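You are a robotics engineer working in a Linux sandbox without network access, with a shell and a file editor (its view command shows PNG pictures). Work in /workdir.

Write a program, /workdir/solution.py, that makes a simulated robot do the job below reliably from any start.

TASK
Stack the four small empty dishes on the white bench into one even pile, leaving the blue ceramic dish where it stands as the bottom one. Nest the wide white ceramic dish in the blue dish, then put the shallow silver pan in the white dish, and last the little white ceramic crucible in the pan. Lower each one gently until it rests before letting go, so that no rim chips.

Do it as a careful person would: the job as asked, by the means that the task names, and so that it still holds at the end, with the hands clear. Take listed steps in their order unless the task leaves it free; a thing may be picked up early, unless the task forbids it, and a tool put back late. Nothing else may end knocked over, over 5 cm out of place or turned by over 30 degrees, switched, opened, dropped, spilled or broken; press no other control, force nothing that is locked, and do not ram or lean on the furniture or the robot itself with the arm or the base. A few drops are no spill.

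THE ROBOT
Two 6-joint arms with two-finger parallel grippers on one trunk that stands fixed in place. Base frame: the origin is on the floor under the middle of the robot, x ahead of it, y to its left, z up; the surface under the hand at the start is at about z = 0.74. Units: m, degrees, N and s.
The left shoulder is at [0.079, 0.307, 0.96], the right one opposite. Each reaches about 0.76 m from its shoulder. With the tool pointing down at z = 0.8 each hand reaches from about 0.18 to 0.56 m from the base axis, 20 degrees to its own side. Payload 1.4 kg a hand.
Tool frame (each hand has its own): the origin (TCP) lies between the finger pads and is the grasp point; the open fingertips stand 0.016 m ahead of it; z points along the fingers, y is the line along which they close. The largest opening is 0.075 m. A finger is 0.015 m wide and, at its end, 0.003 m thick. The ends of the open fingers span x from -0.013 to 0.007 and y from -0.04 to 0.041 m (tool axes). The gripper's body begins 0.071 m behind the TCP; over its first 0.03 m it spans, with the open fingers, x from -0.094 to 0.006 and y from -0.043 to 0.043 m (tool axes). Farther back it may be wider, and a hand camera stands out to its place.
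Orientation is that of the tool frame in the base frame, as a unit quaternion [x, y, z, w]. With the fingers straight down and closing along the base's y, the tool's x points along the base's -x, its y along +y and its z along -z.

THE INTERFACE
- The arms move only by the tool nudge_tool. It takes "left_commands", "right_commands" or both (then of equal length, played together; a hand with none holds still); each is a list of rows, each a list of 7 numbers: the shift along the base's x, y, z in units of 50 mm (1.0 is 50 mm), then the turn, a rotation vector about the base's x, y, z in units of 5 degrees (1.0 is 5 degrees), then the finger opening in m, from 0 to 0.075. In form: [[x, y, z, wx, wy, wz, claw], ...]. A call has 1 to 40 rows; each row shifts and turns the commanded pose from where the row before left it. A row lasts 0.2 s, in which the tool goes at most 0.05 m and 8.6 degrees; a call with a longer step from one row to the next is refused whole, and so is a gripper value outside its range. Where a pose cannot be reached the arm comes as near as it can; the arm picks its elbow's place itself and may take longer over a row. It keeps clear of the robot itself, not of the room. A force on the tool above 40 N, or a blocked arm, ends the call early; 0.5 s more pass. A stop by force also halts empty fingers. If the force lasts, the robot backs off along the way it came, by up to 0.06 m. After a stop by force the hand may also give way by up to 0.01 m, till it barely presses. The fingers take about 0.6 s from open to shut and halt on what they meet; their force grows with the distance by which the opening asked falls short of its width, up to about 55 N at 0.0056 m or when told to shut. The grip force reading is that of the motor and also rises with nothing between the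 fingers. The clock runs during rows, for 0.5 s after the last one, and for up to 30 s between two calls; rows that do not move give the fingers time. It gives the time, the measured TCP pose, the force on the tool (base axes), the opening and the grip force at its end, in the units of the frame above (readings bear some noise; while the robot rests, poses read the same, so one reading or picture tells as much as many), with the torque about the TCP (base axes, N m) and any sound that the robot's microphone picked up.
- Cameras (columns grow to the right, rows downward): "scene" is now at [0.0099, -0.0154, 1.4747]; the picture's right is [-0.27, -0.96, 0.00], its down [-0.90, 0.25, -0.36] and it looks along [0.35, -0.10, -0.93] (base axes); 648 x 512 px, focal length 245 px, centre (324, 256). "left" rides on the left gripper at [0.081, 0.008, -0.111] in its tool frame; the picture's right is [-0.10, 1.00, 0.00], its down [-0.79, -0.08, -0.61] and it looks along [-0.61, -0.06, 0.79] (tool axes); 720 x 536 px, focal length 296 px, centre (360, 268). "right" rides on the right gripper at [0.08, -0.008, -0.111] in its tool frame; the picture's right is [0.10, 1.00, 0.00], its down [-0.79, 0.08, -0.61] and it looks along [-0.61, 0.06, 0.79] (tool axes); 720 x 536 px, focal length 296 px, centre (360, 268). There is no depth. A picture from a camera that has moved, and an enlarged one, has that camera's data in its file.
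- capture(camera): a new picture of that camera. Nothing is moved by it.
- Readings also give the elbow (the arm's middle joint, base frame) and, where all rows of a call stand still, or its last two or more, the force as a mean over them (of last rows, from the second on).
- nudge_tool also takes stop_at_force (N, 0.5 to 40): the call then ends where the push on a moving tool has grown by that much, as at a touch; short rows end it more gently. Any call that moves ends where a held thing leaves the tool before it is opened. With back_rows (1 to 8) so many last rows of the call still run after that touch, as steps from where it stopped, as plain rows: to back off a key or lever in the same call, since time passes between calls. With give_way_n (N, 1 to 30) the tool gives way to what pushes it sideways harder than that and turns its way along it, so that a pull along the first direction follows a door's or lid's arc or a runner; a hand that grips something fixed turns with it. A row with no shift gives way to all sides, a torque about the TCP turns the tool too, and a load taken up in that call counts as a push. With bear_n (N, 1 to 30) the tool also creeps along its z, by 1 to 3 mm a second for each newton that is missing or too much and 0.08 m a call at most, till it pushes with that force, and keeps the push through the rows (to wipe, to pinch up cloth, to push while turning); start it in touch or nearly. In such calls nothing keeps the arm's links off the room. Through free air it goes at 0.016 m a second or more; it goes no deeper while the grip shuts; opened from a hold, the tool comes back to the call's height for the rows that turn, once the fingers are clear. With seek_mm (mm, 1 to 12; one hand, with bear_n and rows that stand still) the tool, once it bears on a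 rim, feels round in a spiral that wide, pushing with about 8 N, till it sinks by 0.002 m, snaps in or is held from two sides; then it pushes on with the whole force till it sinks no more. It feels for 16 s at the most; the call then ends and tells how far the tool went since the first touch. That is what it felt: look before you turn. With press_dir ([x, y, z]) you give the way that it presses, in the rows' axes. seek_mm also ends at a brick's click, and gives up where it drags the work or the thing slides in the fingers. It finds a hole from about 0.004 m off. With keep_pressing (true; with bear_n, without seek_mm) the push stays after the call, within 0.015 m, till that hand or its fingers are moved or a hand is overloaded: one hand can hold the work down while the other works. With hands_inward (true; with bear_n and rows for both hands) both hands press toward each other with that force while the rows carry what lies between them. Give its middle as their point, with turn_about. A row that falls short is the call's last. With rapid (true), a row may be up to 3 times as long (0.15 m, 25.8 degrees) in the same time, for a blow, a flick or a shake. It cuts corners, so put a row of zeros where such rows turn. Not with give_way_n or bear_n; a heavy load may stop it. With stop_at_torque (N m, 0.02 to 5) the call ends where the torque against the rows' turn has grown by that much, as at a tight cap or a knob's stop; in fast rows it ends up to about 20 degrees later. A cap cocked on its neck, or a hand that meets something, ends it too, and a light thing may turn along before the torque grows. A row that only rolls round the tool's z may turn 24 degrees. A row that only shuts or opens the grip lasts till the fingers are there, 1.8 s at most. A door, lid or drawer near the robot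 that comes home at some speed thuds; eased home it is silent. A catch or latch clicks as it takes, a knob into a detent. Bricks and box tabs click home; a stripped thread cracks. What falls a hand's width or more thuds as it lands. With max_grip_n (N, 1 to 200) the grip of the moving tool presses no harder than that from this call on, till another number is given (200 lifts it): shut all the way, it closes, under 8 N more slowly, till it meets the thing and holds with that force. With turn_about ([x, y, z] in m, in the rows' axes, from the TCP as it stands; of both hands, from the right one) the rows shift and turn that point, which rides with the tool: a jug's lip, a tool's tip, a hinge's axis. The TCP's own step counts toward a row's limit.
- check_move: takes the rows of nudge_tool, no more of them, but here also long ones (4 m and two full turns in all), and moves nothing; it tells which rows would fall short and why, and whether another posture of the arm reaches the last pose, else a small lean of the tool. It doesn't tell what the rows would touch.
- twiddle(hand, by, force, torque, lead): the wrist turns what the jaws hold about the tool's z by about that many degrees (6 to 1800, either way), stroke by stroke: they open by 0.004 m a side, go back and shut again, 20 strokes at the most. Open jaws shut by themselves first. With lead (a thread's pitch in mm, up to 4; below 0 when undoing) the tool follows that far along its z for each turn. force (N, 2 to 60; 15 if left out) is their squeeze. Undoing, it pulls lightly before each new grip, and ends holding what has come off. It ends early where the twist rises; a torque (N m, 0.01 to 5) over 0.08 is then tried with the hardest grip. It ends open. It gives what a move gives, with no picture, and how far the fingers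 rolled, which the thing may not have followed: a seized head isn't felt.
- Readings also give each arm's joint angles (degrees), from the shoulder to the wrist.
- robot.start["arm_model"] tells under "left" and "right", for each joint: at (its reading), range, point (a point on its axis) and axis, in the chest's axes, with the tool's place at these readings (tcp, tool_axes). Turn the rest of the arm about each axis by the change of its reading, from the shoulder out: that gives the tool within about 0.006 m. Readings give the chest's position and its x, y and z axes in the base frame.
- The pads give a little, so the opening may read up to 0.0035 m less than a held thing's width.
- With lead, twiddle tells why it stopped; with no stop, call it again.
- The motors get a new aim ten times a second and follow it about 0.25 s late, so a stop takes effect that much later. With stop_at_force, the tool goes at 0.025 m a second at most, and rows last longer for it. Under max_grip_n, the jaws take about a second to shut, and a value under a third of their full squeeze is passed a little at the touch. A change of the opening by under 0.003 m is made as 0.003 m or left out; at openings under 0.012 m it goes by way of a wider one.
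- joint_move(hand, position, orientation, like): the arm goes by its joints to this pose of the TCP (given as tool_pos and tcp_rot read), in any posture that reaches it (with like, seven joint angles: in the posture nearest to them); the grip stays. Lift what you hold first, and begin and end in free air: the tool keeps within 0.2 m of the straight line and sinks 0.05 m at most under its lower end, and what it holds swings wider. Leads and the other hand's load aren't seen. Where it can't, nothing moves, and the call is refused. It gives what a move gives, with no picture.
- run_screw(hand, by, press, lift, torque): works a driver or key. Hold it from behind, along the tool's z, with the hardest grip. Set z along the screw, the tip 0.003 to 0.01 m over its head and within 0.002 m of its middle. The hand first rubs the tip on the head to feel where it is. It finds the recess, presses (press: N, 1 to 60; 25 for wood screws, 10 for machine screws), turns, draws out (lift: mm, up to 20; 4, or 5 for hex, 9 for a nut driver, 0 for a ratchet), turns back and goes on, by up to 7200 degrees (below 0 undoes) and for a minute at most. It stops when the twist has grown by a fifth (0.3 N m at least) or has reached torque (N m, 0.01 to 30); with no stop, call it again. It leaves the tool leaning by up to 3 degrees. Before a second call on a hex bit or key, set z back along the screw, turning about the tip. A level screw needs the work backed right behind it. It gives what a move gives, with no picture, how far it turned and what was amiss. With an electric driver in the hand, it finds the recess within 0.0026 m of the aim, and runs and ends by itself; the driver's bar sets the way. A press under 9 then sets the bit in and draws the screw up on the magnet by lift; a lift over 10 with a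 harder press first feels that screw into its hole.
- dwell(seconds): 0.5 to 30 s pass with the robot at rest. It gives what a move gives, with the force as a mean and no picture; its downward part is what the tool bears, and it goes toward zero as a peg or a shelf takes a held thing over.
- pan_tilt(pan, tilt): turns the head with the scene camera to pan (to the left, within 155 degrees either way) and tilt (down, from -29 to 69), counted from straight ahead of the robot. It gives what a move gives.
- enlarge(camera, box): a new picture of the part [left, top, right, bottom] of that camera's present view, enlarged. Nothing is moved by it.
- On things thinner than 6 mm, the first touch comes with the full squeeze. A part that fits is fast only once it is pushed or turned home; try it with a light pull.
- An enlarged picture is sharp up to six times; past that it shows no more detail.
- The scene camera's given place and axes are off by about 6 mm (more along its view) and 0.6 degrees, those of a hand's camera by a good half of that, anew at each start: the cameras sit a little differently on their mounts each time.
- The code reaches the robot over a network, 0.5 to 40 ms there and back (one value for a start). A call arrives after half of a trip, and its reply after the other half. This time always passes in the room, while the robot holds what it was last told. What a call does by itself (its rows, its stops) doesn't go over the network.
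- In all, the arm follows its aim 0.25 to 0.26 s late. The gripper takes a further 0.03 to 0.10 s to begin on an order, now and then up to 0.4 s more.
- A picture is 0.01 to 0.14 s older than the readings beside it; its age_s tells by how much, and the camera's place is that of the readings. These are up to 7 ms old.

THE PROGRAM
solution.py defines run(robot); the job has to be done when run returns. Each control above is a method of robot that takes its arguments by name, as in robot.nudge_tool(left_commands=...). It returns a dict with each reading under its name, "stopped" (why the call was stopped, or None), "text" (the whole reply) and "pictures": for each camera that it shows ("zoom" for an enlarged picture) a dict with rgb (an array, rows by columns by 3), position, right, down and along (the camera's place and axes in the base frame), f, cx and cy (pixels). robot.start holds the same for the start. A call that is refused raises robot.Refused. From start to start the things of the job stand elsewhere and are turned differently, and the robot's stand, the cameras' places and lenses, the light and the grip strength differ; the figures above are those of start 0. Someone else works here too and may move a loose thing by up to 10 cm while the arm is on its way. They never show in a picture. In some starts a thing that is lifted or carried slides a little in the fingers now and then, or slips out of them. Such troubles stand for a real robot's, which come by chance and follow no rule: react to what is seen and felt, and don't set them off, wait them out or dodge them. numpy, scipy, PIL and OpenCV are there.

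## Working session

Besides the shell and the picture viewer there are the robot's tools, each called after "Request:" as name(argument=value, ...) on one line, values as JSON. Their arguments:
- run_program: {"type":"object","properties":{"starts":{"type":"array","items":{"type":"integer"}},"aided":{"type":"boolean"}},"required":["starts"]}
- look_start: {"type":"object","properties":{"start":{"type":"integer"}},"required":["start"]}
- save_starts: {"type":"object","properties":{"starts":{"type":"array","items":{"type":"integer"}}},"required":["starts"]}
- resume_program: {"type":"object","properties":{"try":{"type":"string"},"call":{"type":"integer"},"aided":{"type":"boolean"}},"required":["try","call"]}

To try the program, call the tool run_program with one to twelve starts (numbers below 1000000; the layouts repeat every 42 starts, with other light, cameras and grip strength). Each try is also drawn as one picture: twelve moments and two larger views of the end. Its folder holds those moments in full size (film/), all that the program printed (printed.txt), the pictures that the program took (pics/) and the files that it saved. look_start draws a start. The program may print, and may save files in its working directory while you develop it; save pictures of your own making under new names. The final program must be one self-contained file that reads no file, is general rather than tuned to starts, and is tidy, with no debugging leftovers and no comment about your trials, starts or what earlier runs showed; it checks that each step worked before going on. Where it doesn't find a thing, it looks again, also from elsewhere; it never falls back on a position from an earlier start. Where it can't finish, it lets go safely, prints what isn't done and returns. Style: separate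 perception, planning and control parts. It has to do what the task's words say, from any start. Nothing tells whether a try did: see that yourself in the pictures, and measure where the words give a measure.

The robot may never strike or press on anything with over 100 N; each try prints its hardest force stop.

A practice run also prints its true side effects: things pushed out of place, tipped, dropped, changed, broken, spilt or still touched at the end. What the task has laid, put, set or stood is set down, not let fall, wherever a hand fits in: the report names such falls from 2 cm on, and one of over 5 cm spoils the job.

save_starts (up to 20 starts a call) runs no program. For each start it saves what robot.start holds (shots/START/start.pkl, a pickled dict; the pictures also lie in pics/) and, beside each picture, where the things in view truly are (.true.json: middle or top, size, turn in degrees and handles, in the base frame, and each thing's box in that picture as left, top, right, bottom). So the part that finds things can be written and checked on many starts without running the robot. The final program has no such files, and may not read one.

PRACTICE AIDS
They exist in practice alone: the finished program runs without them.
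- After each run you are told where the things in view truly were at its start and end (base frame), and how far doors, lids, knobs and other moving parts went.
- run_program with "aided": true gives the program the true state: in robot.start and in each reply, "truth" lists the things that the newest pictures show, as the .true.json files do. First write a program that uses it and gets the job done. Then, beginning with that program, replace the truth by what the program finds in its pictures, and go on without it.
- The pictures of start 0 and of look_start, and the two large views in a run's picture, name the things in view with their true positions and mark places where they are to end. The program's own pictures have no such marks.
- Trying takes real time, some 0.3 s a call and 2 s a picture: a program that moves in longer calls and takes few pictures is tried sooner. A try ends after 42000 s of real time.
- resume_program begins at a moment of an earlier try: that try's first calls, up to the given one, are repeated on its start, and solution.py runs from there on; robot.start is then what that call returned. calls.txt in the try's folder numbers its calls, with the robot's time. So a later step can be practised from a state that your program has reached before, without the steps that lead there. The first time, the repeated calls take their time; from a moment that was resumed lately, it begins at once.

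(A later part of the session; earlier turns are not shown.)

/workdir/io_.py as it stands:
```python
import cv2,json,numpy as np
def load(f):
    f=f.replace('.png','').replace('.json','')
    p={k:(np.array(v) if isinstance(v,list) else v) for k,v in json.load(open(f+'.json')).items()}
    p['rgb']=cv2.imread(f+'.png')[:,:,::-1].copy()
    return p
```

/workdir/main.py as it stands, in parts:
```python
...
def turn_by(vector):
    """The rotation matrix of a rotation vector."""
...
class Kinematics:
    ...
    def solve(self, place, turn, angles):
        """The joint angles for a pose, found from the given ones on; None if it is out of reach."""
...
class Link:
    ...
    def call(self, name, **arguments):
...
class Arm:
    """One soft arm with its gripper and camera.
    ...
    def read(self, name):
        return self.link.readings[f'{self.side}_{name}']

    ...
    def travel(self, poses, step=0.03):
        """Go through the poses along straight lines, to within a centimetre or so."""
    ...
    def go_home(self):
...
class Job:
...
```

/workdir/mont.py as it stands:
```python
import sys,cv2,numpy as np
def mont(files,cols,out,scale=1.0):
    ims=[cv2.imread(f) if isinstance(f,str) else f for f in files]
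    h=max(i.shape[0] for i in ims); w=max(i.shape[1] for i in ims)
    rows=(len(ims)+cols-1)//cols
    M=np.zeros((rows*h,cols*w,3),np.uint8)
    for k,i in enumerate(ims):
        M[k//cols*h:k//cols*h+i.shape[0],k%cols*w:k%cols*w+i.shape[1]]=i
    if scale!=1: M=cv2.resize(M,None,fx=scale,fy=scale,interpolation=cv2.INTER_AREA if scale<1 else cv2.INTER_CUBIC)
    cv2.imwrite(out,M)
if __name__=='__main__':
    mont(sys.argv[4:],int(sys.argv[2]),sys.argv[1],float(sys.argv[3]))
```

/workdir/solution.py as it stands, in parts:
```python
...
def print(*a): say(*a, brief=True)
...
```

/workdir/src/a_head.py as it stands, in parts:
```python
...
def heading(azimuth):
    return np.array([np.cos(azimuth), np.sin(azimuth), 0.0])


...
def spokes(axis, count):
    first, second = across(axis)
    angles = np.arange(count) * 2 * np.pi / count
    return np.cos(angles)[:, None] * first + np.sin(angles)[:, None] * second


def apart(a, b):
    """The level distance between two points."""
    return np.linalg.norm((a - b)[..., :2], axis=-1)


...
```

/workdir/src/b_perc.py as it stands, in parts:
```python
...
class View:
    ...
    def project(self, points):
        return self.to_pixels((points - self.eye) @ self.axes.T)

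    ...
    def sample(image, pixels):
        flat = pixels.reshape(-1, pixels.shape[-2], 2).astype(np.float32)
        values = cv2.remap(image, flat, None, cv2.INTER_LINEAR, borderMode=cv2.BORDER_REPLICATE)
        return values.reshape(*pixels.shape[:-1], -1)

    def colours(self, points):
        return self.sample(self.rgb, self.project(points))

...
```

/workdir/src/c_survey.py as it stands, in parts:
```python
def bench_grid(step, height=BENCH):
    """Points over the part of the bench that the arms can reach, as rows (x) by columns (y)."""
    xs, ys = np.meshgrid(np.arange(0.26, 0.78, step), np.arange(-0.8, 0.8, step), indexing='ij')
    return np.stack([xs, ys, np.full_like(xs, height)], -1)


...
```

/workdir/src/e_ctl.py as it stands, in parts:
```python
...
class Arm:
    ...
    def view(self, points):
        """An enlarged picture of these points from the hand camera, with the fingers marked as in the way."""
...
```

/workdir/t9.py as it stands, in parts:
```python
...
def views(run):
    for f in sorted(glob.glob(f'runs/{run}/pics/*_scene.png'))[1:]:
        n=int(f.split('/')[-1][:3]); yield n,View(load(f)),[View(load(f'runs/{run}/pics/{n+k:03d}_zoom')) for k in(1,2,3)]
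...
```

```bash
cd /workdir && grep -n "PLAN cru" -A8 runs/020_start17/log.txt | cut -c1-220 | head -60; ls runs/020_start17/pics | tr '\n' ' ' | cut -c1-1500
```

```text
200:131 PLAN crucible left 0.89 [-28.   0.] [0. 0.] 
201-132     travel lead [0. 0. 0. 0. 0. 0.] q [-8 42 74 44 88 -6] off [0. 0. 0. 0. 0. 0.]
202-133   fit cruci 0.71 [583.4 368.4 776.2] moved [-1.5 -3.7 -3.8] tilt [-0.2  0.2] T[580. 369. 760.] foot 0.74 tilt 0
203-134 STOP stopped in row 7 (left hand): the force on the tool passed its limit at 46 N (the readings are from after the stop); the commanded pose is now the measured one
204-134 Looking again: the left arm stopped: stopped in row 7 (left hand): the force on the tool passed its limit at 46 N (the readings are from after the stop); the commanded pose is now the measured one.
205-135     travel lead [-0.5 -0.7  0.   2.   2.6  0.1] q [-39  -7 107  78  87 -39] off [0. 0. 0. 0. 0. 0.]
206-140   fit white 0.69 [501.2  17.1 800.4] moved [-4.4 -0.1  6.4] tilt [-1.2 -0.7] T[502.  16. 782.] foot 0.765 tilt 1
207-140   fit pan 0.62 [503.4  17.4 787.5] moved [-2.2  0.3  5. ] tilt [-1.5 -1.1] T[504.  16. 778.] foot 0.769 tilt 1
208-140   fit cruci 0.38 [517.4  -5.8 797.7] moved [ 10.6 -23.3 -13.3] tilt [0.3 0. ] T[580. 369. 760.] foot 0.74 tilt 0
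--
214:140 PLAN crucible left 0.89 [-28.   0.] [0. 0.] 
215-141     travel lead [0. 0. 0. 0. 0. 0.] q [-9 42 73 45 86 -6] off [0. 0. 0. 0. 0. 0.]
216-142   fit cruci 0.70 [584.4 369.5 775.7] moved [-0.1 -2.7 -4.3] tilt [-0.3  0.3] T[580. 369. 760.] foot 0.74 tilt 0
217-143 STOP stopped in row 6 (left hand): the force on the tool passed its limit at 50 N (the readings are from after the stop); the commanded pose is now the measured one
218-143 Looking again: the left arm stopped: stopped in row 6 (left hand): the force on the tool passed its limit at 50 N (the readings are from after the stop); the commanded pose is now the measured one.
219-144     travel lead [-0.5 -1.2  0.   2.8  3.   0.3] q [-39  -6 107  78  87 -40] off [0. 0. 0. 0. 0. 0.]
220-149   fit white 0.69 [501.7  16.5 801. ] moved [-4.9 -0.3  7. ] tilt [-1.3 -0.8] T[502.  16. 782.] foot 0.765 tilt 1
221-149   fit pan 0.62 [504.4  16.9 787. ] moved [-2.   0.1  4.5] tilt [-1.7 -1. ] T[504.  16. 778.] foot 0.769 tilt 1
222-149   fit cruci 0.37 [501.4  -6.7 816.4] moved [ -6.1 -23.8   5.4] tilt [0.  0.8] T[580. 369. 760.] foot 0.74 tilt 0
--
228:149 PLAN crucible left 0.89 [-28.   0.] [  0. -12.] 
229-150     travel lead [0. 0. 0. 0. 0. 0.] q [-9 42 73 45 87 -6] off [0. 0. 0. 0. 0. 0.]
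230-151   fit cruci 0.71 [584.4 369.1 775.7] moved [-1.  -2.9 -4.3] tilt [-0.3  0.3] T[580. 369. 760.] foot 0.74 tilt 0
231-152 STOP stopped in row 5 (left hand): the force on the tool passed its limit at 47 N (the readings are from after the stop); the commanded pose is now the measured one
232-152 Looking again: the left arm stopped: stopped in row 5 (left hand): the force on the tool passed its limit at 47 N (the readings are from after the stop); the commanded pose is now the measured one.
233-153     travel lead [-0.4 -1.  -0.   2.3  2.8  0.4] q [-39  -6 107  78  87 -40] off [0. 0. 0. 0. 0. 0.]
234-158   fit white 0.69 [501.2  16.9 801.1] moved [-4.9 -0.2  7.1] tilt [-1.2 -0.8] T[502.  16. 782.] foot 0.765 tilt 1
235-158   fit pan 0.61 [504.2  17.3 786.6] moved [-1.8  0.2  4.1] tilt [-1.7 -1. ] T[504.  16. 778.] foot 0.769 tilt 1
236-158   fit cruci 0.38 [489.4  40.  829.7] moved [-17.7  22.6  18.7] tilt [ 0.5 -0.7] T[580. 369. 760.] foot 0.74 tilt 0
--
242:158 PLAN crucible left 0.89 [-28.   0.] [0. 0.] 
243-159 STOP stopped in row 29 (left hand): the force on the tool passed its limit at 40 N (the readings are from after the stop); the commanded pose is now the measured one
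244-159 Looking again: the left arm stopped: stopped in row 29 (left hand): the force on the tool passed its limit at 40 N (the readings are from after the stop); the commanded pose is now the measured one.
245-160     travel lead [-0.5  0.4 -0.6  0.2  0.2 -0.3] q [-39  -8 108  80  90 -39] off [0. 0. 0. 0. 0. 0.]
246-165   fit white 0.69 [501.2  17.  800.5] moved [-4.4 -0.1  6.5] tilt [-1.3 -0.7] T[502.  16. 782.] foot 0.765 tilt 1
247-165   fit pan 0.61 [503.6  17.4 787.2] moved [-2.1  0.3  4.7] tilt [-1.6 -0.9] T[504.  16. 778.] foot 0.769 tilt 1
248-165   fit cruci 0.39 [509.5  -7.1 804.9] moved [  2.8 -24.6  -6.1] tilt [ 0.8 -0. ] T[580. 369. 760.] foot 0.74 tilt 0
249-165 SURVEY pile 3
250-165     blue  0.00 [505.7  17.1 780. ] 0.0 T[502.  16. 760.] foot 0.74 tilt 0
--
254:165 PLAN crucible left 0.89 [-28.   0.] [0. 0.] 
255-166 STOP stopped in row 30 (left hand): the force on the tool passed its limit at 40 N (the readings are from after the stop); the commanded pose is now the measured one
256-166 Looking again: the left arm stopped: stopped in row 30 (left hand): the force on the tool passed its limit at 40 N (the readings are from after the stop); the commanded pose is now the measured one.
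257-167     travel lead [-0.3  0.4 -0.8  0.3  0.4 -0.7] q [-39  -8 108  80  90 -38] off [0. 0. 0. 0. 0. 0.]
258-172   fit white 0.70 [501.6  16.5 801.1] moved [-4.9 -0.3  7.1] tilt [-1.2 -0.9] T[502.  16. 782.] foot 0.765 tilt 1
259-172   fit pan 0.61 [504.2  16.8 787.4] moved [-2.2  0.1  4.9] tilt [-1.7 -1.1] T[504.  16. 778.] foot 0.769 tilt 1
260-172   fit cruci 0.39 [511.2  -7.1 804.5] moved [  3.7 -24.1  -6.5] tilt [0.1 0.8] T[580. 369. 760.] foot 0.74 tilt 0
261-172 SURVEY pile 3
262-172     blue  0.00 [506.5  16.8 780. ] 0.0 T[502.  16. 760.] foot 0.74 tilt 0
--
266:172 PLAN crucible left 0.89 [-28.   0.] [  0. -12.] 
267-173     travel lead [0. 0. 0. 0. 0. 0.] q [-8 42 73 45 88 -5] off [0. 0. 0. 0. 0. 0.]
268-174   fit cruci 0.70 [583.8 368.9 775.9] moved [-1.6 -3.1 -4.1] tilt [-0.2  0.1] T[580. 369. 760.] foot 0.74 tilt 0
269-175 STOP stopped in row 7 (left hand): the force on the tool passed its limit at 47 N (the readings are from after the stop); the commanded pose is now the measured one
270-175 Looking again: the left arm stopped: stopped in row 7 (left hand): the force on the tool passed its limit at 47 N (the readings are from after the stop); the commanded pose is now the measured one.
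271-176     travel lead [-0.3 -0.6 -0.3  1.8  2.2  0.4] q [-39  -7 107  79  88 -40] off [0. 0. 0. 0. 0. 0.]
272-181   fit white 0.69 [501.6  16.9 800.4] moved [-4.4 -0.2  6.4] tilt [-1.3 -0.8] T[502.  16. 782.] foot 0.765 tilt 1
273-181   fit pan 0.61 [504.7  17.3 786. ] moved [-1.3  0.2  3.5] tilt [-1.7 -1.1] T[504.  16. 778.] foot 0.769 tilt 1
274-181   fit cruci 0.38 [510.5  40.9 803.5] moved [ 3.4 23.5 -7.5] tilt [ 0.1 -0.4] T[580. 369. 760.] foot 0.74 tilt 0
--
000_left.json 000_left.png 000_right.json 000_right.png 000_scene.json 000_scene.png 005_scene.json 005_scene.png 006_zoom.json 006_zoom.png 007_zoom.json 007_zoom.png 008_zoom.json 008_zoom.png 012_zoom.json 012_zoom.png 014_zoom.json 014_zoom.png 017_zoom.json 017_zoom.png 019_zoom.json 019_zoom.png 021_zoom.json 021_zoom.png 026_zoom.json 026_zoom.png 029_zoom.json 029_zoom.png 031_zoom.json 031_zoom.png 036_zoom.json 036_zoom.png 040_zoom.json 040_zoom.png 044_zoom.json 044_zoom.png 047_zoom.json 047_zoom.png 055_zoom.json 055_zoom.png 064_scene.json 064_scene.png 065_zoom.json 065_zoom.png 066_zoom.json 066_zoom.png 067_zoom.json 067_zoom.png 071_zoom.json 071_zoom.png 073_zoom.json 073_zoom.png 076_zoom.json 076_zoom.png 078_zoom.json 078_zoom.png 083_scene.json 083_scene.png 084_zoom.json 084_zoom.png 085_zoom.json 085_zoom.png 086_zoom.json 086_zoom.png 089_zoom.json 089_zoom.png 093_zoom.json 093_zoom.png 095_zoom.json 095_zoom.png 100_zoom.json 100_zoom.png 103_zoom.json 103_zoom.png 105_zoom.json 105_zoom.png 108_zoom.json 108_zoom.png 112_zoom.json 112_zoom.png 120_zoom.json 120_zoom.png 124_zoom.json 124_zoom.png 127_zoom.json 127_zoom.png 129_zoom.json 129_zoom.png 131_zoom.json 131_zoom.png 133_zoom.json 133_zoom.png 135_zoom.json 135_zoom.png 138_zoom.json 138_zoom.png 140_zoom.json 140_zoom.png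 142_zoom.json 142_zoom.png 149_scene.json 149_scene.png 150_zoom.json 150_zoom.png 151_zoom.json 151_zoom.png 152_zoom.json 152_zoom.png 155_zoom.json 155_zoom.png 159
```

View /workdir/runs/020_start17/film.png

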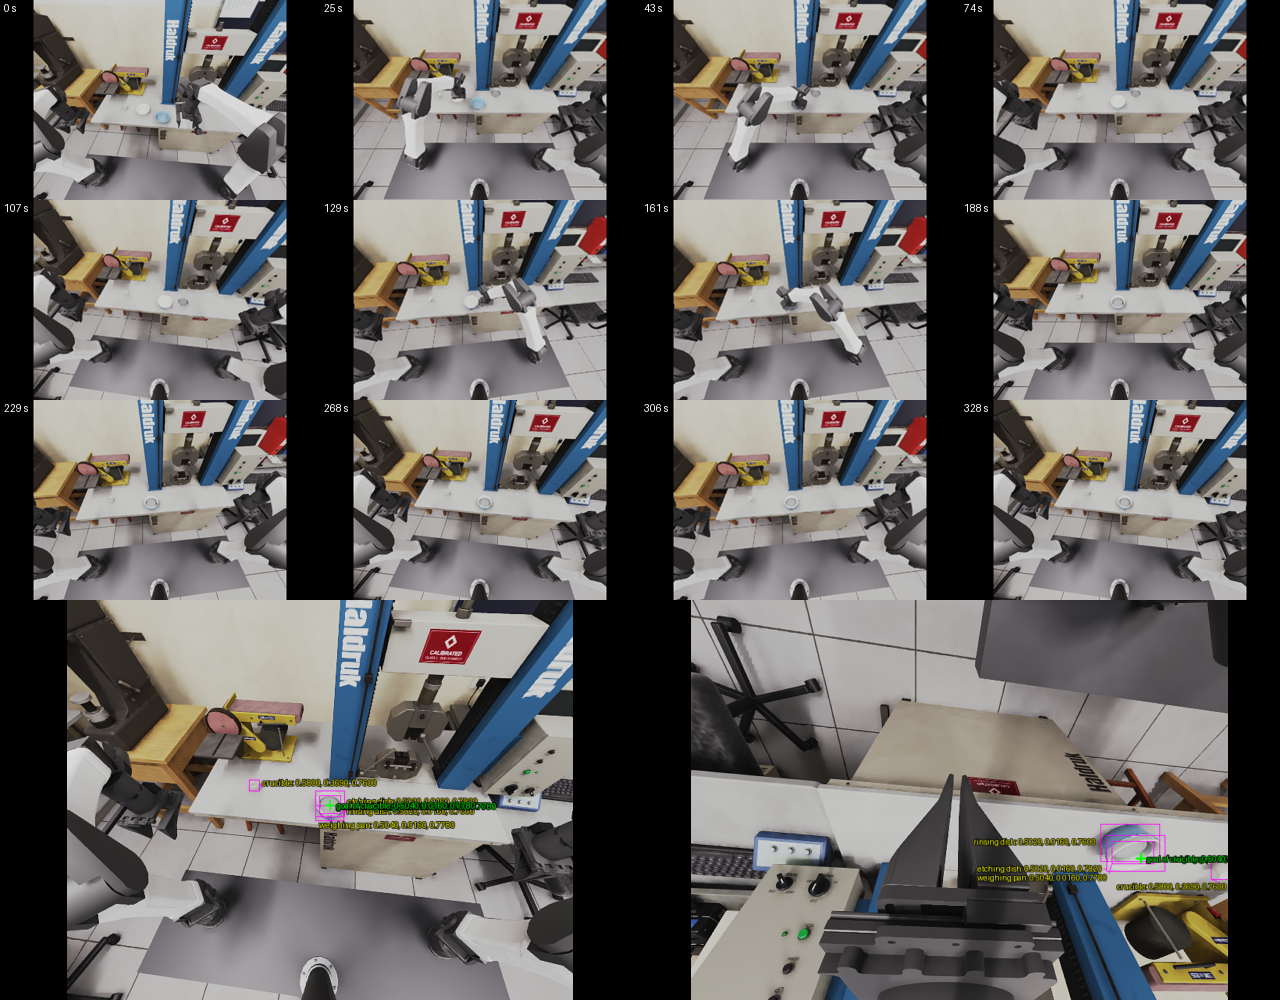

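```bash
cd /workdir && cp solution.py /tmp/sol_keep.py && python3 - <<'E'
src=open('main.py').read()
src+='''

def run(robot):
    import pickle
    job = Job(robot); out = []
    for arm in job.arms.values(): arm.go_home()
    def grab(cam, tag):
        r = job.link.call('capture', camera=cam); out.append((tag, r['pictures'][cam], r.get('truth')))
    for pan in (30, -20):
        job.link.call('pan_tilt', pan=pan, tilt=40); grab('scene', f'head{pan}')
        r = job.link.call('enlarge', camera='scene', box=[224, 176, 424, 336]); out.append((f'zoom{pan}', r['pictures']['zoom'], r.get('truth')))
    for side, ys in (('left', (0.55, 0.35, 0.12)), ('right', (-0.12, -0.35, -0.55))):
        arm = job.arms[side]; arm.opening = 0.075
        for y, az in zip(ys, (-10, 20, 50) if side == 'left' else (-45, 0, 35)):
            turn = turn_by(np.radians([0, 0, az])) @ turn_by(np.radians([0, -40, 0])) @ Arm.DOWN
            try:
                arm.travel([(np.array([0.44, y, 0.93]), turn)]); grab(side, f'{side}{y}')
            except Trouble as t: print(t)
        arm.go_home()
    pickle.dump(out, open('views.pkl', 'wb'))
'''
open('solution.py','w').write(src)
E
```

```text
(no output)
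```

Request:
run_program(starts=[17], aided=true)

```text
start 17: the program ran to its end; ended at 46 s after 22 calls; force stops 0; side effects: none; picture: runs/021_start17/film.png
truly, at the start (base frame, m): etching dish middle [0.571, 0.196, 0.755], turned 93.0 degrees; rinsing dish middle [0.502, 0.015, 0.76], turned 59.0 degrees; weighing pan middle [0.624, -0.149, 0.748], turned 74.0 degrees; crucible middle [0.58, 0.369, 0.76], turned 6.0 degrees; lower grip lever middle [0.692, -0.181, 0.872], turned to 0.0 degrees (shut 0.0, open 55.0)
truly, at the end (base frame, m): etching dish middle [0.571, 0.196, 0.755], turned 93.0 degrees; rinsing dish middle [0.502, 0.015, 0.76], turned 59.0 degrees; weighing pan middle [0.624, -0.149, 0.748], turned 74.0 degrees; crucible middle [0.58, 0.369, 0.76], turned 6.0 degrees
truly, parts that move: lower grip lever turns from 0 (shut) to 55 (open) degrees: 0 at the start, 0 to 0 on the way, 0 at the end; sanding disc turns from 0 (shut) to 360 (open) degrees: 0 at the start, 0 to 0 on the way, 0 at the end; belt sander power switch turns from 0 (shut) to 24 (open) degrees: -0 at the start, -0 to -0 on the way, -0 at the end; belt tension lever turns from 0 (shut) to 40 (open) degrees: -0 at the start, -0 to -0 on the way, -0 at the end; lower left grip jaw slides from 0 (shut) to 3 (open) mm: 0 at the start, 0 to 0 on the way, 0 at the end; upper left grip jaw slides from 0 (shut) to 3 (open) mm: 0 at the start, 0 to 0 on the way, 0 at the end; lower right grip jaw slides from 0 (shut) to 3 (open) mm: 0 at the start, 0 to 0 on the way, 0 at the end; upper right grip jaw slides from 0 (shut) to 3 (open) mm: 0 at the start, 0 to 0 on the way, 0 at the end
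```

```bash
cd /workdir && cp /tmp/sol_keep.py solution.py && mkdir -p v/fx && python3 - <<'E'
import pickle,cv2,numpy as np
out=pickle.load(open('runs/021_start17/views.pkl','rb'))
for i,(tag,p,t) in enumerate(out):
    print(i,tag,p['rgb'].shape,np.round(p['position'],3),np.round(p['along'],2),p['f'])
    cv2.imwrite(f'v/fx/{i}.png',np.array(p['rgb'])[:,:,::-1])
T={}
for _,_,t in out:
    for x in t or []: T[x['name']]=x['centre']
print(T)
E
python3 mont.py v/fx/m.png 3 0.75 v/fx/1.png v/fx/4.png v/fx/5.png v/fx/6.png v/fx/7.png v/fx/8.png
```

```text
0 head30 (512, 648, 3) [0.032 0.045 1.513] [ 0.66  0.38 -0.64] 258.3
1 zoom30 (512, 648, 3) [0.032 0.045 1.513] [ 0.66  0.38 -0.64] 826.4
2 head-20 (512, 648, 3) [ 0.038 -0.031  1.513] [ 0.72 -0.26 -0.64] 258.3
3 zoom-20 (512, 648, 3) [ 0.038 -0.031  1.513] [ 0.72 -0.26 -0.64] 826.4
4 left0.55 (536, 720, 3) [0.309 0.579 0.964] [ 0.95 -0.23 -0.22] 295.5
5 left0.35 (536, 720, 3) [0.313 0.314 0.962] [ 0.94  0.27 -0.22] 295.5
6 left0.12 (536, 720, 3) [0.347 0.025 0.963] [ 0.68  0.7  -0.22] 295.5
7 right-0.12 (536, 720, 3) [ 0.34  -0.033  0.964] [ 0.73 -0.64 -0.23] 295.5
8 right-0.35 (536, 720, 3) [ 0.305 -0.356  0.962] [ 0.97  0.05 -0.22] 295.5
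9 right-0.55 (536, 720, 3) [ 0.335 -0.63   0.965] [ 0.77  0.6  -0.22] 295.5
{'etching dish': [0.571, 0.196, 0.755], 'rinsing dish': [0.502, 0.015, 0.76], 'weighing pan': [0.624, -0.149, 0.748], 'crucible': [0.58, 0.369, 0.76], 'sanding disc': [0.735, 0.495, 0.965], 'belt sander power switch': [0.77, 0.495, 0.799], 'belt tension lever': [0.792, 0.305, 0.944], 'lower grip lever': [0.692, -0.181, 0.872], 'lower left grip jaw': [0.738, -0.264, 0.859], 'upper left grip jaw': [0.738, -0.264, 0.995], 'lower right grip jaw': [0.738, -0.295, 0.859], 'upper right grip jaw': [0.738, -0.295, 0.995], 'upper grip lever': [0.692, -0.378, 0.922], 'test speed dial': [0.608, -0.706, 0.852], 'crosshead': [0.742, -0.285, 1.219], 'tensile test button': [0.612, -0.693, 0.945], 'tensile tester main switch': [0.607, -0.78, 0.848], 'load indicator': [0.653, -0.825, 0.753]}
```

View /workdir/v/fx/m.png

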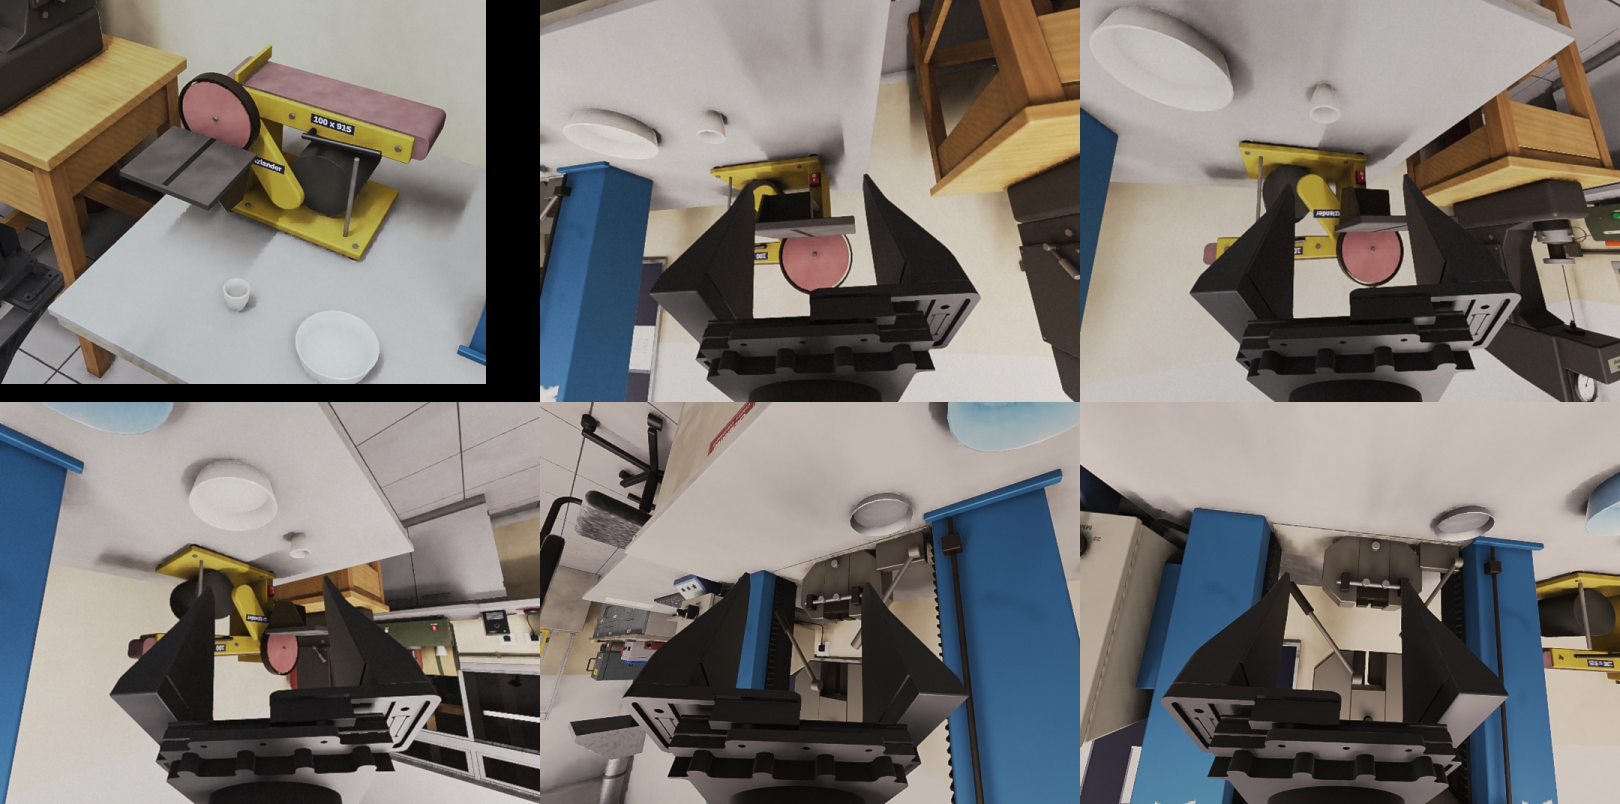

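```bash
cd /workdir && python3 - <<'E'
import pickle,cv2,numpy as np
out=pickle.load(open('runs/021_start17/views.pkl','rb'))
def ray(i,u,v):
    p=out[i][1]; d=np.array(p['right'])*(u-p['cx'])/p['f']+np.array(p['down'])*(v-p['cy'])/p['f']+np.array(p['along']); return np.array(p['position']),d
def tri(obs):
    A=np.zeros((3,3));b=np.zeros(3)
    for i,u,v in obs:
        o,d=ray(i,u,v); d/=np.linalg.norm(d); M=np.eye(3)-np.outer(d,d); A+=M; b+=M@o
    return np.linalg.solve(A,b).round(3)
s=1/.75
print('disc',tri([(1,216*s,119*s),(4,(815-540)*s,254*s),(5,(1372-1080)*s,248*s)]))
print('front right corner',tri([(1,208*s,205*s),(4,(755-540)*s,232*s),(5,(1338-1080)*s,231*s)]))
print('front left corner',tri([(1,121*s,170*s),(4,(855-540)*s,226*s)]))
for z in (.90,.91,.92,.93):
    r=[]
    for u,v in ((208,205),(121,170),(172,124),(256,153)):
        o,d=ray(1,u*s,v*s); r.append((o+d*(z-o[2])/d[2]).round(3))
    print(*r)
E
grep -n "^134\|^143\|^159" runs/020_start17/calls.txt | cut -c1-300; python3 - <<'E'
import pickle
L=pickle.load(open('/workdir/runs/020_start17/log.pkl','rb'))
for e in L:
    if e['kind']=='call' and e['n'] in (132,134,159): print(e['text'][:700]);print()
E
```

```text
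disc [0.727 0.483 0.967]
front right corner [0.6   0.408 0.931]
front left corner [0.576 0.569 0.939]
[0.612 0.44  0.9  ] [0.614 0.606 0.9  ] [0.764 0.612 0.9  ] [0.762 0.441 0.9  ]
[0.602 0.433 0.91 ] [0.605 0.597 0.91 ] [0.752 0.602 0.91 ] [0.75  0.434 0.91 ]
[0.593 0.427 0.92 ] [0.595 0.588 0.92 ] [0.74  0.593 0.92 ] [0.739 0.428 0.92 ]
[0.583 0.42  0.93 ] [0.585 0.579 0.93 ] [0.728 0.584 0.93 ] [0.727 0.422 0.93 ]
134:134 201.1 s nudge_tool
143:143 221.8 s nudge_tool
159:159 260.2 s nudge_tool
t: 198.9
left_tool_pos: [0.5383, 0.3688, 0.8623]
left_tcp_rot: [-0.019, 0.985, 0.003, 0.173]
left_ft_force: [-24.3, -5.1, 10.4]
left_ft_torque: [0.94, -1.89, 0.47]
left_width: 0.0642
left_grip_force: 0.2
left_joint angles: [-8.4, 41.8, 0.0, 74.2, 44.1, 87.9, -5.8]
left_elbow: [0.254, 0.3291, 1.157]
right_tool_pos: [0.1981, -0.4497, 0.9966]
right_tcp_rot: [-0.002, 1.0, 0.002, -0.001]
right_ft_force: [-2.0, 1.3, -2.3]
right_ft_torque: [0.01, -0.03, 0.01]
right_width: 0.0053
right_grip_force: 0.1
right_joint angles: [-39.5, -7.7, 0.0, 108.1, 79.8, 89.9, -39.7]
right_elbow: [0.048, -0.2901, 1.222]
left joints allow a turn about the tool's z of: [110.0, -130.0]
chest position: [-0.0006, -0.0003, 

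t: 201.1
left_tool_pos: [0.5302, 0.3689, 0.856]
left_tcp_rot: [-0.033, 0.984, 0.017, 0.172]
left_ft_force: [-5.2, -1.3, 2.0]
left_ft_torque: [0.14, -0.11, 0.21]
left_width: 0.0644
left_grip_force: 0.1
left_joint angles: [-8.0, 40.3, 0.0, 78.2, 41.6, 89.8, -4.2]
left_elbow: [0.2489, 0.327, 1.1611]
right_tool_pos: [0.1985, -0.4499, 0.9963]
right_tcp_rot: [-0.003, 1.0, 0.001, 0.0]
right_ft_force: [-0.3, 1.3, -0.6]
right_ft_torque: [0.01, -0.02, 0.01]
right_width: 0.0053
right_grip_force: 0.1
right_joint angles: [-39.4, -7.7, 0.0, 108.1, 79.7, 89.9, -39.7]
right_elbow: [0.048, -0.2901, 1.222]
left joints allow a turn about the tool's z of: [110.0, -120.0]
chest position: [-0.0001, -0.0001, 0.959

t: 260.2
left_tool_pos: [0.5492, 0.3688, 0.858]
left_tcp_rot: [0.01, 0.963, -0.004, 0.271]
left_ft_force: [0.4, 0.2, 0.8]
left_ft_torque: [-0.02, -0.05, -0.01]
left_width: 0.0644
left_grip_force: 0.0
left_joint angles: [-9.1, 35.1, 0.0, 89.4, 24.5, 84.5, -8.7]
left_elbow: [0.2299, 0.327, 1.1761]
right_tool_pos: [0.1989, -0.4499, 0.9963]
right_tcp_rot: [-0.003, 1.0, 0.001, 0.0]
right_ft_force: [-1.2, -0.2, -0.1]
right_ft_torque: [0.01, -0.01, 0.01]
right_width: 0.0053
right_grip_force: 0.0
right_joint angles: [-39.3, -7.7, 0.0, 108.0, 79.7, 89.9, -39.7]
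right_elbow: [0.048, -0.2901, 1.222]
left joints allow a turn about the tool's z of: [110.0, -130.0]
chest position: [0.0, -0.0, 0.9601]
ches
```

```bash
cd /workdir && cat src/b_perc.py; cat t9.py; cat ed.py
```

```text
# ---------------------------------------------------------------- perception

class View:
    """A picture with its camera."""

    def __init__(self, picture):
        self.rgb = picture['rgb'].astype(np.float32)
        self.eye = np.array(picture['position'], float)
        left, _, right = np.linalg.svd(np.array([picture[key] for key in ('right', 'down', 'along')], float))
        self.axes = left @ right
        self.focal = picture['f']
        self.middle = np.array([picture['cx'], picture['cy']]) - 0.5
        self.blocked = np.zeros(self.rgb.shape[:2], bool)
        self._slopes = {}

    def to_pixels(self, local):
        return self.middle + self.focal * local[..., :2] / np.maximum(local[..., 2:], 1e-3)

    def project(self, points):
        return self.to_pixels((points - self.eye) @ self.axes.T)

    def rays(self, pixels):
        flat = (pixels - self.middle) / self.focal
        return np.concatenate([flat, np.ones_like(flat[..., :1])], -1) @ self.axes

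    def at_height(self, point, height):
        """The point at this height that lies on the same line of sight."""
        return self.eye + (point - self.eye) * (height - self.eye[2]) / (point[2] - self.eye[2])

    def scale(self, point):
        """Pixels per metre at the point."""
        return self.focal / max((point - self.eye) @ self.axes[2], 0.02)

    def box_around(self, points, pad):
        size = np.array(self.blocked.shape[::-1])
        pixels = self.project(np.asarray(points))
        low = np.clip(pixels.min(0) - pad, 0, size - 40)
        high = np.clip(pixels.max(0) + pad, low + 40, size)
        return [int(value) for value in (*low, *high)]

    def block(self, bodies):
        """Leave out what lies behind these convex bodies, each given by its corners."""
        mask = np.ones(self.blocked.shape, np.uint8)
        for corners in bodies:
            cv2.fillConvexPoly(mask, cv2.convexHull(np.rint(self.project(corners)).astype(np.int32)), 0)
        self.blocked |= cv2.distanceTransform(mask, cv2.DIST_L2, 3) <= 0.001 * self.scale(bodies[0][0]) + 2

    def shows(self, pixels):
        height, width = self.blocked.shape
        u, v = np.rint(pixels[..., 0]).astype(int), np.rint(pixels[..., 1]).astype(int)
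        inside = (u >= 3) & (u < width - 3) & (v >= 3) & (v < height - 3)
        return inside & ~self.blocked[np.clip(v, 0, height - 1), np.clip(u, 0, width - 1)]

    @staticmethod
    def sample(image, pixels):
        flat = pixels.reshape(-1, pixels.shape[-2], 2).astype(np.float32)
        values = cv2.remap(image, flat, None, cv2.INTER_LINEAR, borderMode=cv2.BORDER_REPLICATE)
        return values.reshape(*pixels.shape[:-1], -1)

    def colours(self, points):
        return self.sample(self.rgb, self.project(points))

    def contrast(self, edge, pixels, outward, blur=1.0):
        """The height of the step across the edge at these pixels, in grey levels."""
        key = (edge.tint, round(blur, 1))
        if key not in self._slopes:
            smooth = cv2.GaussianBlur(self.rgb @ np.float32(edge.tint), (0, 0), key[1])
            self._slopes[key] = np.dstack([cv2.Sobel(smooth, -1, 1, 0), cv2.Sobel(smooth, -1, 0, 1)]) * key[1] * 0.31
        step = -(self.sample(self._slopes[key], pixels) * outward).sum(-1) * self.shows(pixels)
        return step if edge.part == 'rim' else np.abs(step)


def squash(step, knee=6.0):
    return step / (np.abs(step) + knee)


def side_lines(eye, dish, edge, count):
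    """Points down both sides of a conical wall where the line of sight grazes it, with the ways out and along."""
    (radius, depth), sight = edge.down_to, eye - dish.centre + edge.depth * dish.axis
    slope, level = (edge.radius - radius) / (depth - edge.depth), sight - (sight @ dish.axis) * dish.axis
    cos = min((edge.radius + slope * sight @ dish.axis) / np.linalg.norm(level), 0.9)
    sides = np.repeat([-1, 1], count // 2)[:, None] * np.cross(dish.axis, unit(level))
    radial = cos * unit(level) + np.sqrt(1 - cos ** 2) * sides
    along = -dish.axis - slope * radial
    down = np.abs(np.linspace(-1, 1, count))[:, None] * (depth - edge.depth)
    return dish.centre - edge.depth * dish.axis + edge.radius * radial + down * along, radial, along


def outline(view, dish, edge, others, count=120):
    """Points along an edge, their pixels, the outward normals in the picture, and which are in plain sight."""
    shape = dish.shape
    if edge.down_to:
        points, radial, along = side_lines(view.eye, dish, edge, count)
    else:
        radial = spokes(dish.axis, count)
        points, along = dish.centre - edge.depth * dish.axis + edge.radius * radial, np.cross(dish.axis, radial)
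    pixels = view.project(points)
    along = view.project(points + 1e-4 * along) - pixels
    normals = along[:, ::-1] * [1, -1] / np.maximum(np.linalg.norm(along, axis=1, keepdims=True), 1e-12)
    normals *= np.sign(((view.project(points + 1e-4 * radial) - pixels) * normals).sum(1))[:, None]
    seen = np.ones(count, bool)
    if edge.part == 'floor':
        seen = ~dish.hides(view.eye, points - 0.002 * radial + 0.001 * dish.axis)
    elif edge.part == 'foot':
        facing = radial - dish.axis * (shape.radius - shape.foot) / shape.height
        sight = view.eye - points
        seen = (facing * sight).sum(1) > 0.1 * np.linalg.norm(sight, axis=1)
    for other in others:
        seen &= ~other.hides(view.eye, points)
    return points, pixels, normals, seen


def agreement(view, dish, others=()):
    """From 0 to 1: how much of the dish's visible outline lies on edges of the picture."""
    total, weight = 0.0, 15.0
    for edge in dish.shape.edges:
        _, pixels, normals, seen = outline(view, dish, edge, others)
        seen &= view.shows(pixels)
        near = pixels + np.array([-1.0, 0.0, 1.0])[:, None, None] * normals
        step = ndimage.uniform_filter1d(view.contrast(edge, near, normals), 3, axis=1, mode='wrap').max(0)
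        total += edge.weight * squash(np.maximum(step, 0))[seen].sum()
        weight += edge.weight * seen.sum()
    return total / weight


def nearest_edges(view, edge, pixels, normals, spread):
    """For each outline pixel: how far along its normal the best edge lies, and how good that edge is."""
    shifts = np.linspace(-2.5, 2.5, 25) * spread
    step = view.contrast(edge, pixels + shifts[:, None, None] * normals, normals, 1.0 if spread < 3 else 1.5)
    step = np.maximum(ndimage.uniform_filter1d(step, 3, axis=1, mode='wrap'), 0)
    low, mid, high = step[:-2], step[1:-1], step[2:]
    merit = ((mid > low) & (mid >= high)) * squash(mid, 10.0) * np.exp(-0.25 * (shifts[1:-1, None] / spread) ** 2)
    best = merit.argmax(0), np.arange(len(pixels))
    fine = 0.5 * (high - low)[best] / np.maximum((2 * mid - low - high)[best], 1e-6)
    return shifts[best[0] + 1] + np.clip(fine, -0.5, 0.5) * (shifts[1] - shifts[0]), merit[best]


def refine(view, dish, others=(), lean=0.1, drift=0.02):
    """Draw the dish onto the nearest edges; its axis and place are expected to be right within lean and drift."""
    expected = dish
    prior = np.array([drift, drift, drift, lean, lean]) ** -2
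    for reach in (0.003, 0.003, 0.002, 0.002, 0.0012, 0.0012, 0.0007, 0.0007, 0.0004, 0.0004):
        spread = max(reach * view.scale(dish.centre), 1.0)
        tips = np.array(across(dish.axis))
        rows, misses, weights = [], [], []
        for edge in dish.shape.edges:
            points, pixels, normals, seen = outline(view, dish, edge, others)
            miss, merit = nearest_edges(view, edge, pixels, normals, spread)
            moves = [*np.eye(3), *(np.cross(tip, points - dish.centre) for tip in tips)]
            rows.append(np.stack([((view.project(points + 1e-5 * move) - pixels) * normals).sum(1) * 1e5
                                  for move in moves], 1))
            misses.append(miss)
            weights.append(edge.weight * merit * (seen & view.shows(pixels)))
        rows, miss, weight = np.vstack(rows), np.concatenate(misses), np.concatenate(weights)
        pull = prior * np.r_[expected.centre - dish.centre, tips @ np.cross(dish.axis, expected.axis)]
        change = np.zeros(5)
        for _ in range(4):
            trust = 0.3 * weight / (spread ** 2 + ((miss - rows @ change) / 0.6) ** 2)
            change = np.linalg.solve(rows.T @ (trust[:, None] * rows) + np.diag(prior), rows.T @ (trust * miss) + pull)
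        dish = replace(dish, centre=dish.centre + change[:3], axis=turn_by(change[3:] @ tips) @ dish.axis)
    return replace(dish, score=agreement(view, dish, others))


def candidates(view, guess, span, others=(), keep=6):
    """The places within span of the guess where the dish's outline best meets the picture's edges."""
    sight = unit(guess.centre - view.eye)
    first, second = across(sight)
    grid = np.arange(-span, span + 1e-6, 0.0015)
    depths = np.linspace(-span, span, 2 * int(span / 0.005) + 3)
    centres = guess.centre + depths[:, None, None, None] * sight + grid[:, None, None] * first + grid[:, None] * second
    local = ((centres - view.eye) @ view.axes.T).astype(np.float32)
    blur = float(np.clip(0.0009 * view.scale(guess.centre), 1.0, 3.0))
    total = np.zeros(centres.shape[:3], np.float32)
    for edge in guess.shape.edges:
        points, _, normals, seen = outline(view, guess, edge, others, 36)
        for point, normal in zip(points[seen], normals[seen]):
            pixels = view.to_pixels(local + view.axes @ (point - guess.centre))
            total += edge.weight * squash(view.contrast(edge, pixels, normal, blur))
    peaks = np.argwhere(total == ndimage.maximum_filter(total, (3, 5, 5)))
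    peaks = peaks[np.argsort(-total[tuple(peaks.T)])[:keep]]
    return [replace(guess, centre=centres[tuple(peak)]) for peak in peaks]


def locate(view, guess, span, others=(), lean=0.1):
    """The best fit of a dish within about span of the guess; the others may hide parts of it."""
    fits = [refine(view, start, others, lean) for start in (guess, *candidates(view, guess, span, others))]
    return max(fits, key=lambda dish: dish.score - 0.04 * (np.linalg.norm(dish.centre - guess.centre) / span) ** 2)


def follow(view, dish):
    """The fit of a standing dish that was measured a moment ago, of which only an arc may show."""
    fit = refine(view, dish, lean=0.01, drift=0.0015)
    near = locate(view, dish, 0.012, lean=0.02)
    fit = near if near.score > fit.score + 0.03 else fit
    if not fit.sure() and (far := locate(view, dish, 0.035)).sure() and far.score > fit.score + 0.1:
        return far
    return fit


def recheck(view, dish, others=()):
    """A held dish as it was, unless the picture shows that it has slid in the fingers."""
    fit, score = locate(view, dish, 0.015, others, lean=0.2), agreement(view, dish, others)
    return fit if fit.score > score + 0.07 else replace(dish, score=score)


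def find_fingertips(view, place, turn, opening):
    """The lines of sight to both fingertips in tool axes, or None unless both stand out clearly."""
    grey, zoom, tips = cv2.GaussianBlur(view.rgb.mean(2), (0, 0), 0.8), 3, []
    for side in (-1, 1):
        tip = place + turn @ (TIP + [0, side * (opening + TIP_GAP) / 2, 0])
        mm = view.scale(tip) * 1e-3 * zoom
        size = int(30 * mm / zoom)
        centre = view.project(tip) + [0, 3 * mm / zoom]
        patch = cv2.resize(cv2.getRectSubPix(grey, (size, size), tuple(centre)), None, fx=zoom, fy=zoom)
        dark, light = np.percentile(patch[-size:], 8), np.median(patch[:size])
        labels, _ = ndimage.label(patch < dark + 0.3 * (light - dark))
        rows, columns = np.nonzero(labels == np.bincount(labels[-size:].ravel(), minlength=2)[1:].argmax() + 1)
        if light < 1.5 * dark or not len(rows) or rows.min() == 0:
            return None
        top = rows.min()
        narrow, wide = (np.sum(rows == top + int(below * mm)) / mm for below in (2, 6))
        if not (2.0 < narrow < 5.5 and 4.0 < wide < 10.5):
            return None
        spot = np.array([columns[rows < top + 1.5 * mm].mean(), top])
        tips.append(centre + (spot - (size * zoom - 1) / 2) / zoom)
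    return view.rays(np.array(tips)) @ turn


def eye_from_fingertips(sightings):
    """Where the hand camera sits in tool axes, from (opening, lines of sight) pairs; None if they disagree."""
    rows, values = [[0, 0, 0, 0.1]], [0.1 * TIP_GAP]
    for opening, rays in sightings:
        for side, ray in zip((-1, 1), rays):
            for normal in across(unit(ray)):
                rows.append([*normal, -side * normal[1] / 2])
                values.append(normal @ (TIP + [0, side * opening / 2, 0]))
    solution = np.linalg.lstsq(rows, values, rcond=None)[0]
    return solution[:3] if np.abs(np.array(rows) @ solution - values).max() < 0.0005 else None


exec(open('main.py').read())
import sys,glob
from io_ import load
np.set_printoptions(precision=2,suppress=True,linewidth=200)
def views(run):
    for f in sorted(glob.glob(f'runs/{run}/pics/*_scene.png'))[1:]:
        n=int(f.split('/')[-1][:3]); yield n,View(load(f)),[View(load(f'runs/{run}/pics/{n+k:03d}_zoom')) for k in(1,2,3)]
if __name__=="__main__":
  for n,w,cs in list(views(sys.argv[1]))[int(sys.argv[2]):int(sys.argv[3])]:
    S=Survey.__new__(Survey); S.wide,S.close_ups=w,cs; S.grid=bench_grid(S.STEP); S.pile=[];S.loose={}
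    m=S.grid[(np.abs(S.grid[..., 0] - 0.48) < 0.06) & (np.abs(S.grid[..., 1]) < 0.4)]; S.bench_colour=np.median(w.colours(m[None])[0],0)
    print(n)
    for sh in(BLUE,WHITE):
        res=[]
        for k,v in enumerate(cs):
            for p in ring_peaks(v,sh):
                d=refine(v,p,lean=.02)
                if d.score>.35:
                    rings=np.concatenate([spokes(d.axis,24)*s for s in(.3,.6,.85)]); b=standing(BLUE,v.at_height(d.centre,BENCH+.055)); r=spokes(UP,72); near=r[r@unit((v.eye-b.centre)*[1,1,0])>.7]
                    print('  ',sh.name[:3],k,round(d.score,2),d.centre,np.array(tone(v,d.centre+sh.radius*rings,S.bench_colour)),'wall',np.array([tone(v,b.centre+near*(.0598-.0098*t)-UP*.04*t,S.bench_colour)[1] for t in(0,.25,.5,.75)]))
def sub(p,a,b,n=1):
    s=open(p).read(); assert a in s,(p,a); open(p,'w').write(s.replace(a,b,n))
def between(p,a,b,new):
    s=open(p).read(); i=s.index(a); j=s.index(b,i); open(p,'w').write(s[:i]+new+s[j:])
A,B,C,P,E=['/workdir/src/%s.py'%f for f in('a_head','b_perc','c_survey','d_plan','e_ctl')]
```

```bash
cd /workdir && cat > t21.py <<'E'
from t9 import *
import json,os
def find_disc(view, bench_colour):
    grid = bench_grid(0.004, 0.965)[70:]
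    red, green, blue = np.log(view.rgb / bench_colour + 0.02).transpose(2, 0, 1)
    pink = np.float32((np.abs(red - green - 0.55) < 0.3) & (np.abs(green - blue) < 0.2))
    ring = spokes(heading(0), 24); ring=ring[ring[:,2]>-0.4]
    share = [view.sample(pink, view.project(grid[:, :, None] + radius * ring)).mean((2, 3)) for radius in (0.04, 0.064, 0.082)]
    score = ndimage.gaussian_filter((share[0] + share[1]) / 2 - share[2], 1)
    k=np.unravel_index(score.argmax(), score.shape)
    far=score.copy(); far[apart(grid,grid[k])<.08]=0
    return grid[k], score[k], far.max()
LEV={}
for s in range(42):
    T={}
    for c in ['scene','left','right']:
        for t in json.load(open(f'shots/{s}/pics/000_{c}.true.json'))['things']: T[t['name']]=np.array(t['centre'])
    LEV[s]=T['lower grip lever'][:2]+[.043,.676] if 'lower grip lever' in T else T['upper grip lever'][:2]+[.043,.873] if 'upper grip lever' in T else None
if __name__=='__main__':
  for run in sorted(os.listdir('runs')):
    if run[:3] not in('018','019','020'): continue
    for n,w,cs in list(views(run))[:3]:
        g=bench_grid(.002); m=g[(np.abs(g[...,0]-.48)<.06)&(np.abs(g[...,1])<.4)]; bc=np.median(w.colours(m[None])[0],0)
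        p,s,f=find_disc(w,bc); print(run,n,(p[:2]-LEV[int(run.split('start')[1])%42])*1000,round(s,2),round(f,2))
E
python3 t21.py
```

```text
018_start3 5 [-7. -3.] 0.92 0.15
018_start3 37 [-7. -3.] 0.91 0.15
018_start3 88 [-7. -3.] 0.91 0.16
018_start4 4 [  7. -11.] 0.78 0.27
018_start4 53 [ 7. -7.] 0.76 0.28
018_start4 93 [  7. -11.] 0.77 0.29
018_start7 5 [-9. -1.] 0.86 0.28
018_start7 89 [-9. -1.] 0.84 0.27
018_start7 101 [-5.  3.] 0.86 0.23
018_start8 4 [-7.  1.] 0.93 0.15
018_start8 52 [-11.  -3.] 0.92 0.18
018_start8 95 [-7.  1.] 0.94 0.15
019_start10 5 [19.  7.] 0.93 0.3
019_start10 53 [19.  7.] 0.94 0.28
019_start10 122 [19.  7.] 0.93 0.3
019_start12 5 [-33. -23.] 0.83 0.26
019_start12 53 [-37. -27.] 0.81 0.28
019_start12 122 [-33. -19.] 0.84 0.27
019_start27 5 [-15.  -7.] 0.74 0.3
019_start27 58 [-11.  -7.] 0.78 0.27
019_start27 130 [-15. -11.] 0.77 0.32
019_start3 5 [-7. -3.] 0.92 0.15
019_start3 61 [-7. -3.] 0.92 0.16
019_start3 121 [-7. -3.] 0.93 0.15
019_start40 5 [-89. -89.] 0.27 0.26
019_start40 57 [-89. -89.] 0.29 0.25
019_start40 122 [-89. -93.] 0.28 0.27
019_start9 5 [-19.  -5.] 0.86 0.25
019_start9 66 [-19.  -5.] 0.87 0.23
019_start9 136 [-19.  -5.] 0.87 0.26
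020_start10 5 [19.  7.] 0.94 0.31
020_start10 53 [19.  7.] 0.95 0.29
020_start10 124 [19.  7.] 0.94 0.3
020_start11 5 [-5. -1.] 0.69 0.25
020_start11 63 [-9. -1.] 0.62 0.21
020_start11 129 [-5. -1.] 0.62 0.25
020_start12 5 [-33. -19.] 0.84 0.24
020_start12 53 [-33. -23.] 0.84 0.24
020_start12 117 [-37. -23.] 0.82 0.29
020_start13 5 [7. 3.] 0.84 0.22
020_start13 56 [3. 3.] 0.84 0.24
020_start13 124 [7. 3.] 0.84 0.23
020_start14 5 [-21. -23.] 0.81 0.27
020_start14 57 [-21. -19.] 0.81 0.23
020_start14 142 [-25. -27.] 0.82 0.3
020_start15 5 [-17.  -1.] 0.28 0.27
020_start15 52 [-17.  -1.] 0.32 0.27
020_start15 66 [-21.  -5.] 0.33 0.3
020_start16 5 [-31.  -7.] 0.9 0.19
020_start16 55 [-31. -11.] 0.89 0.22
020_start16 116 [-31.  -7.] 0.89 0.21
020_start17 5 [1. 1.] 0.91 0.17
020_start17 64 [-3. -3.] 0.9 0.19
020_start17 83 [1. 1.] 0.93 0.18
020_start25 5 [1. 5.] 0.76 0.21
020_start25 55 [1. 5.] 0.75 0.19
020_start25 105 [5. 9.] 0.79 0.17
020_start40 5 [-25. -21.] 0.26 0.25
020_start40 58 [-69. -57.] 0.3 0.21
020_start40 124 [-93. -93.] 0.29 0.28
```

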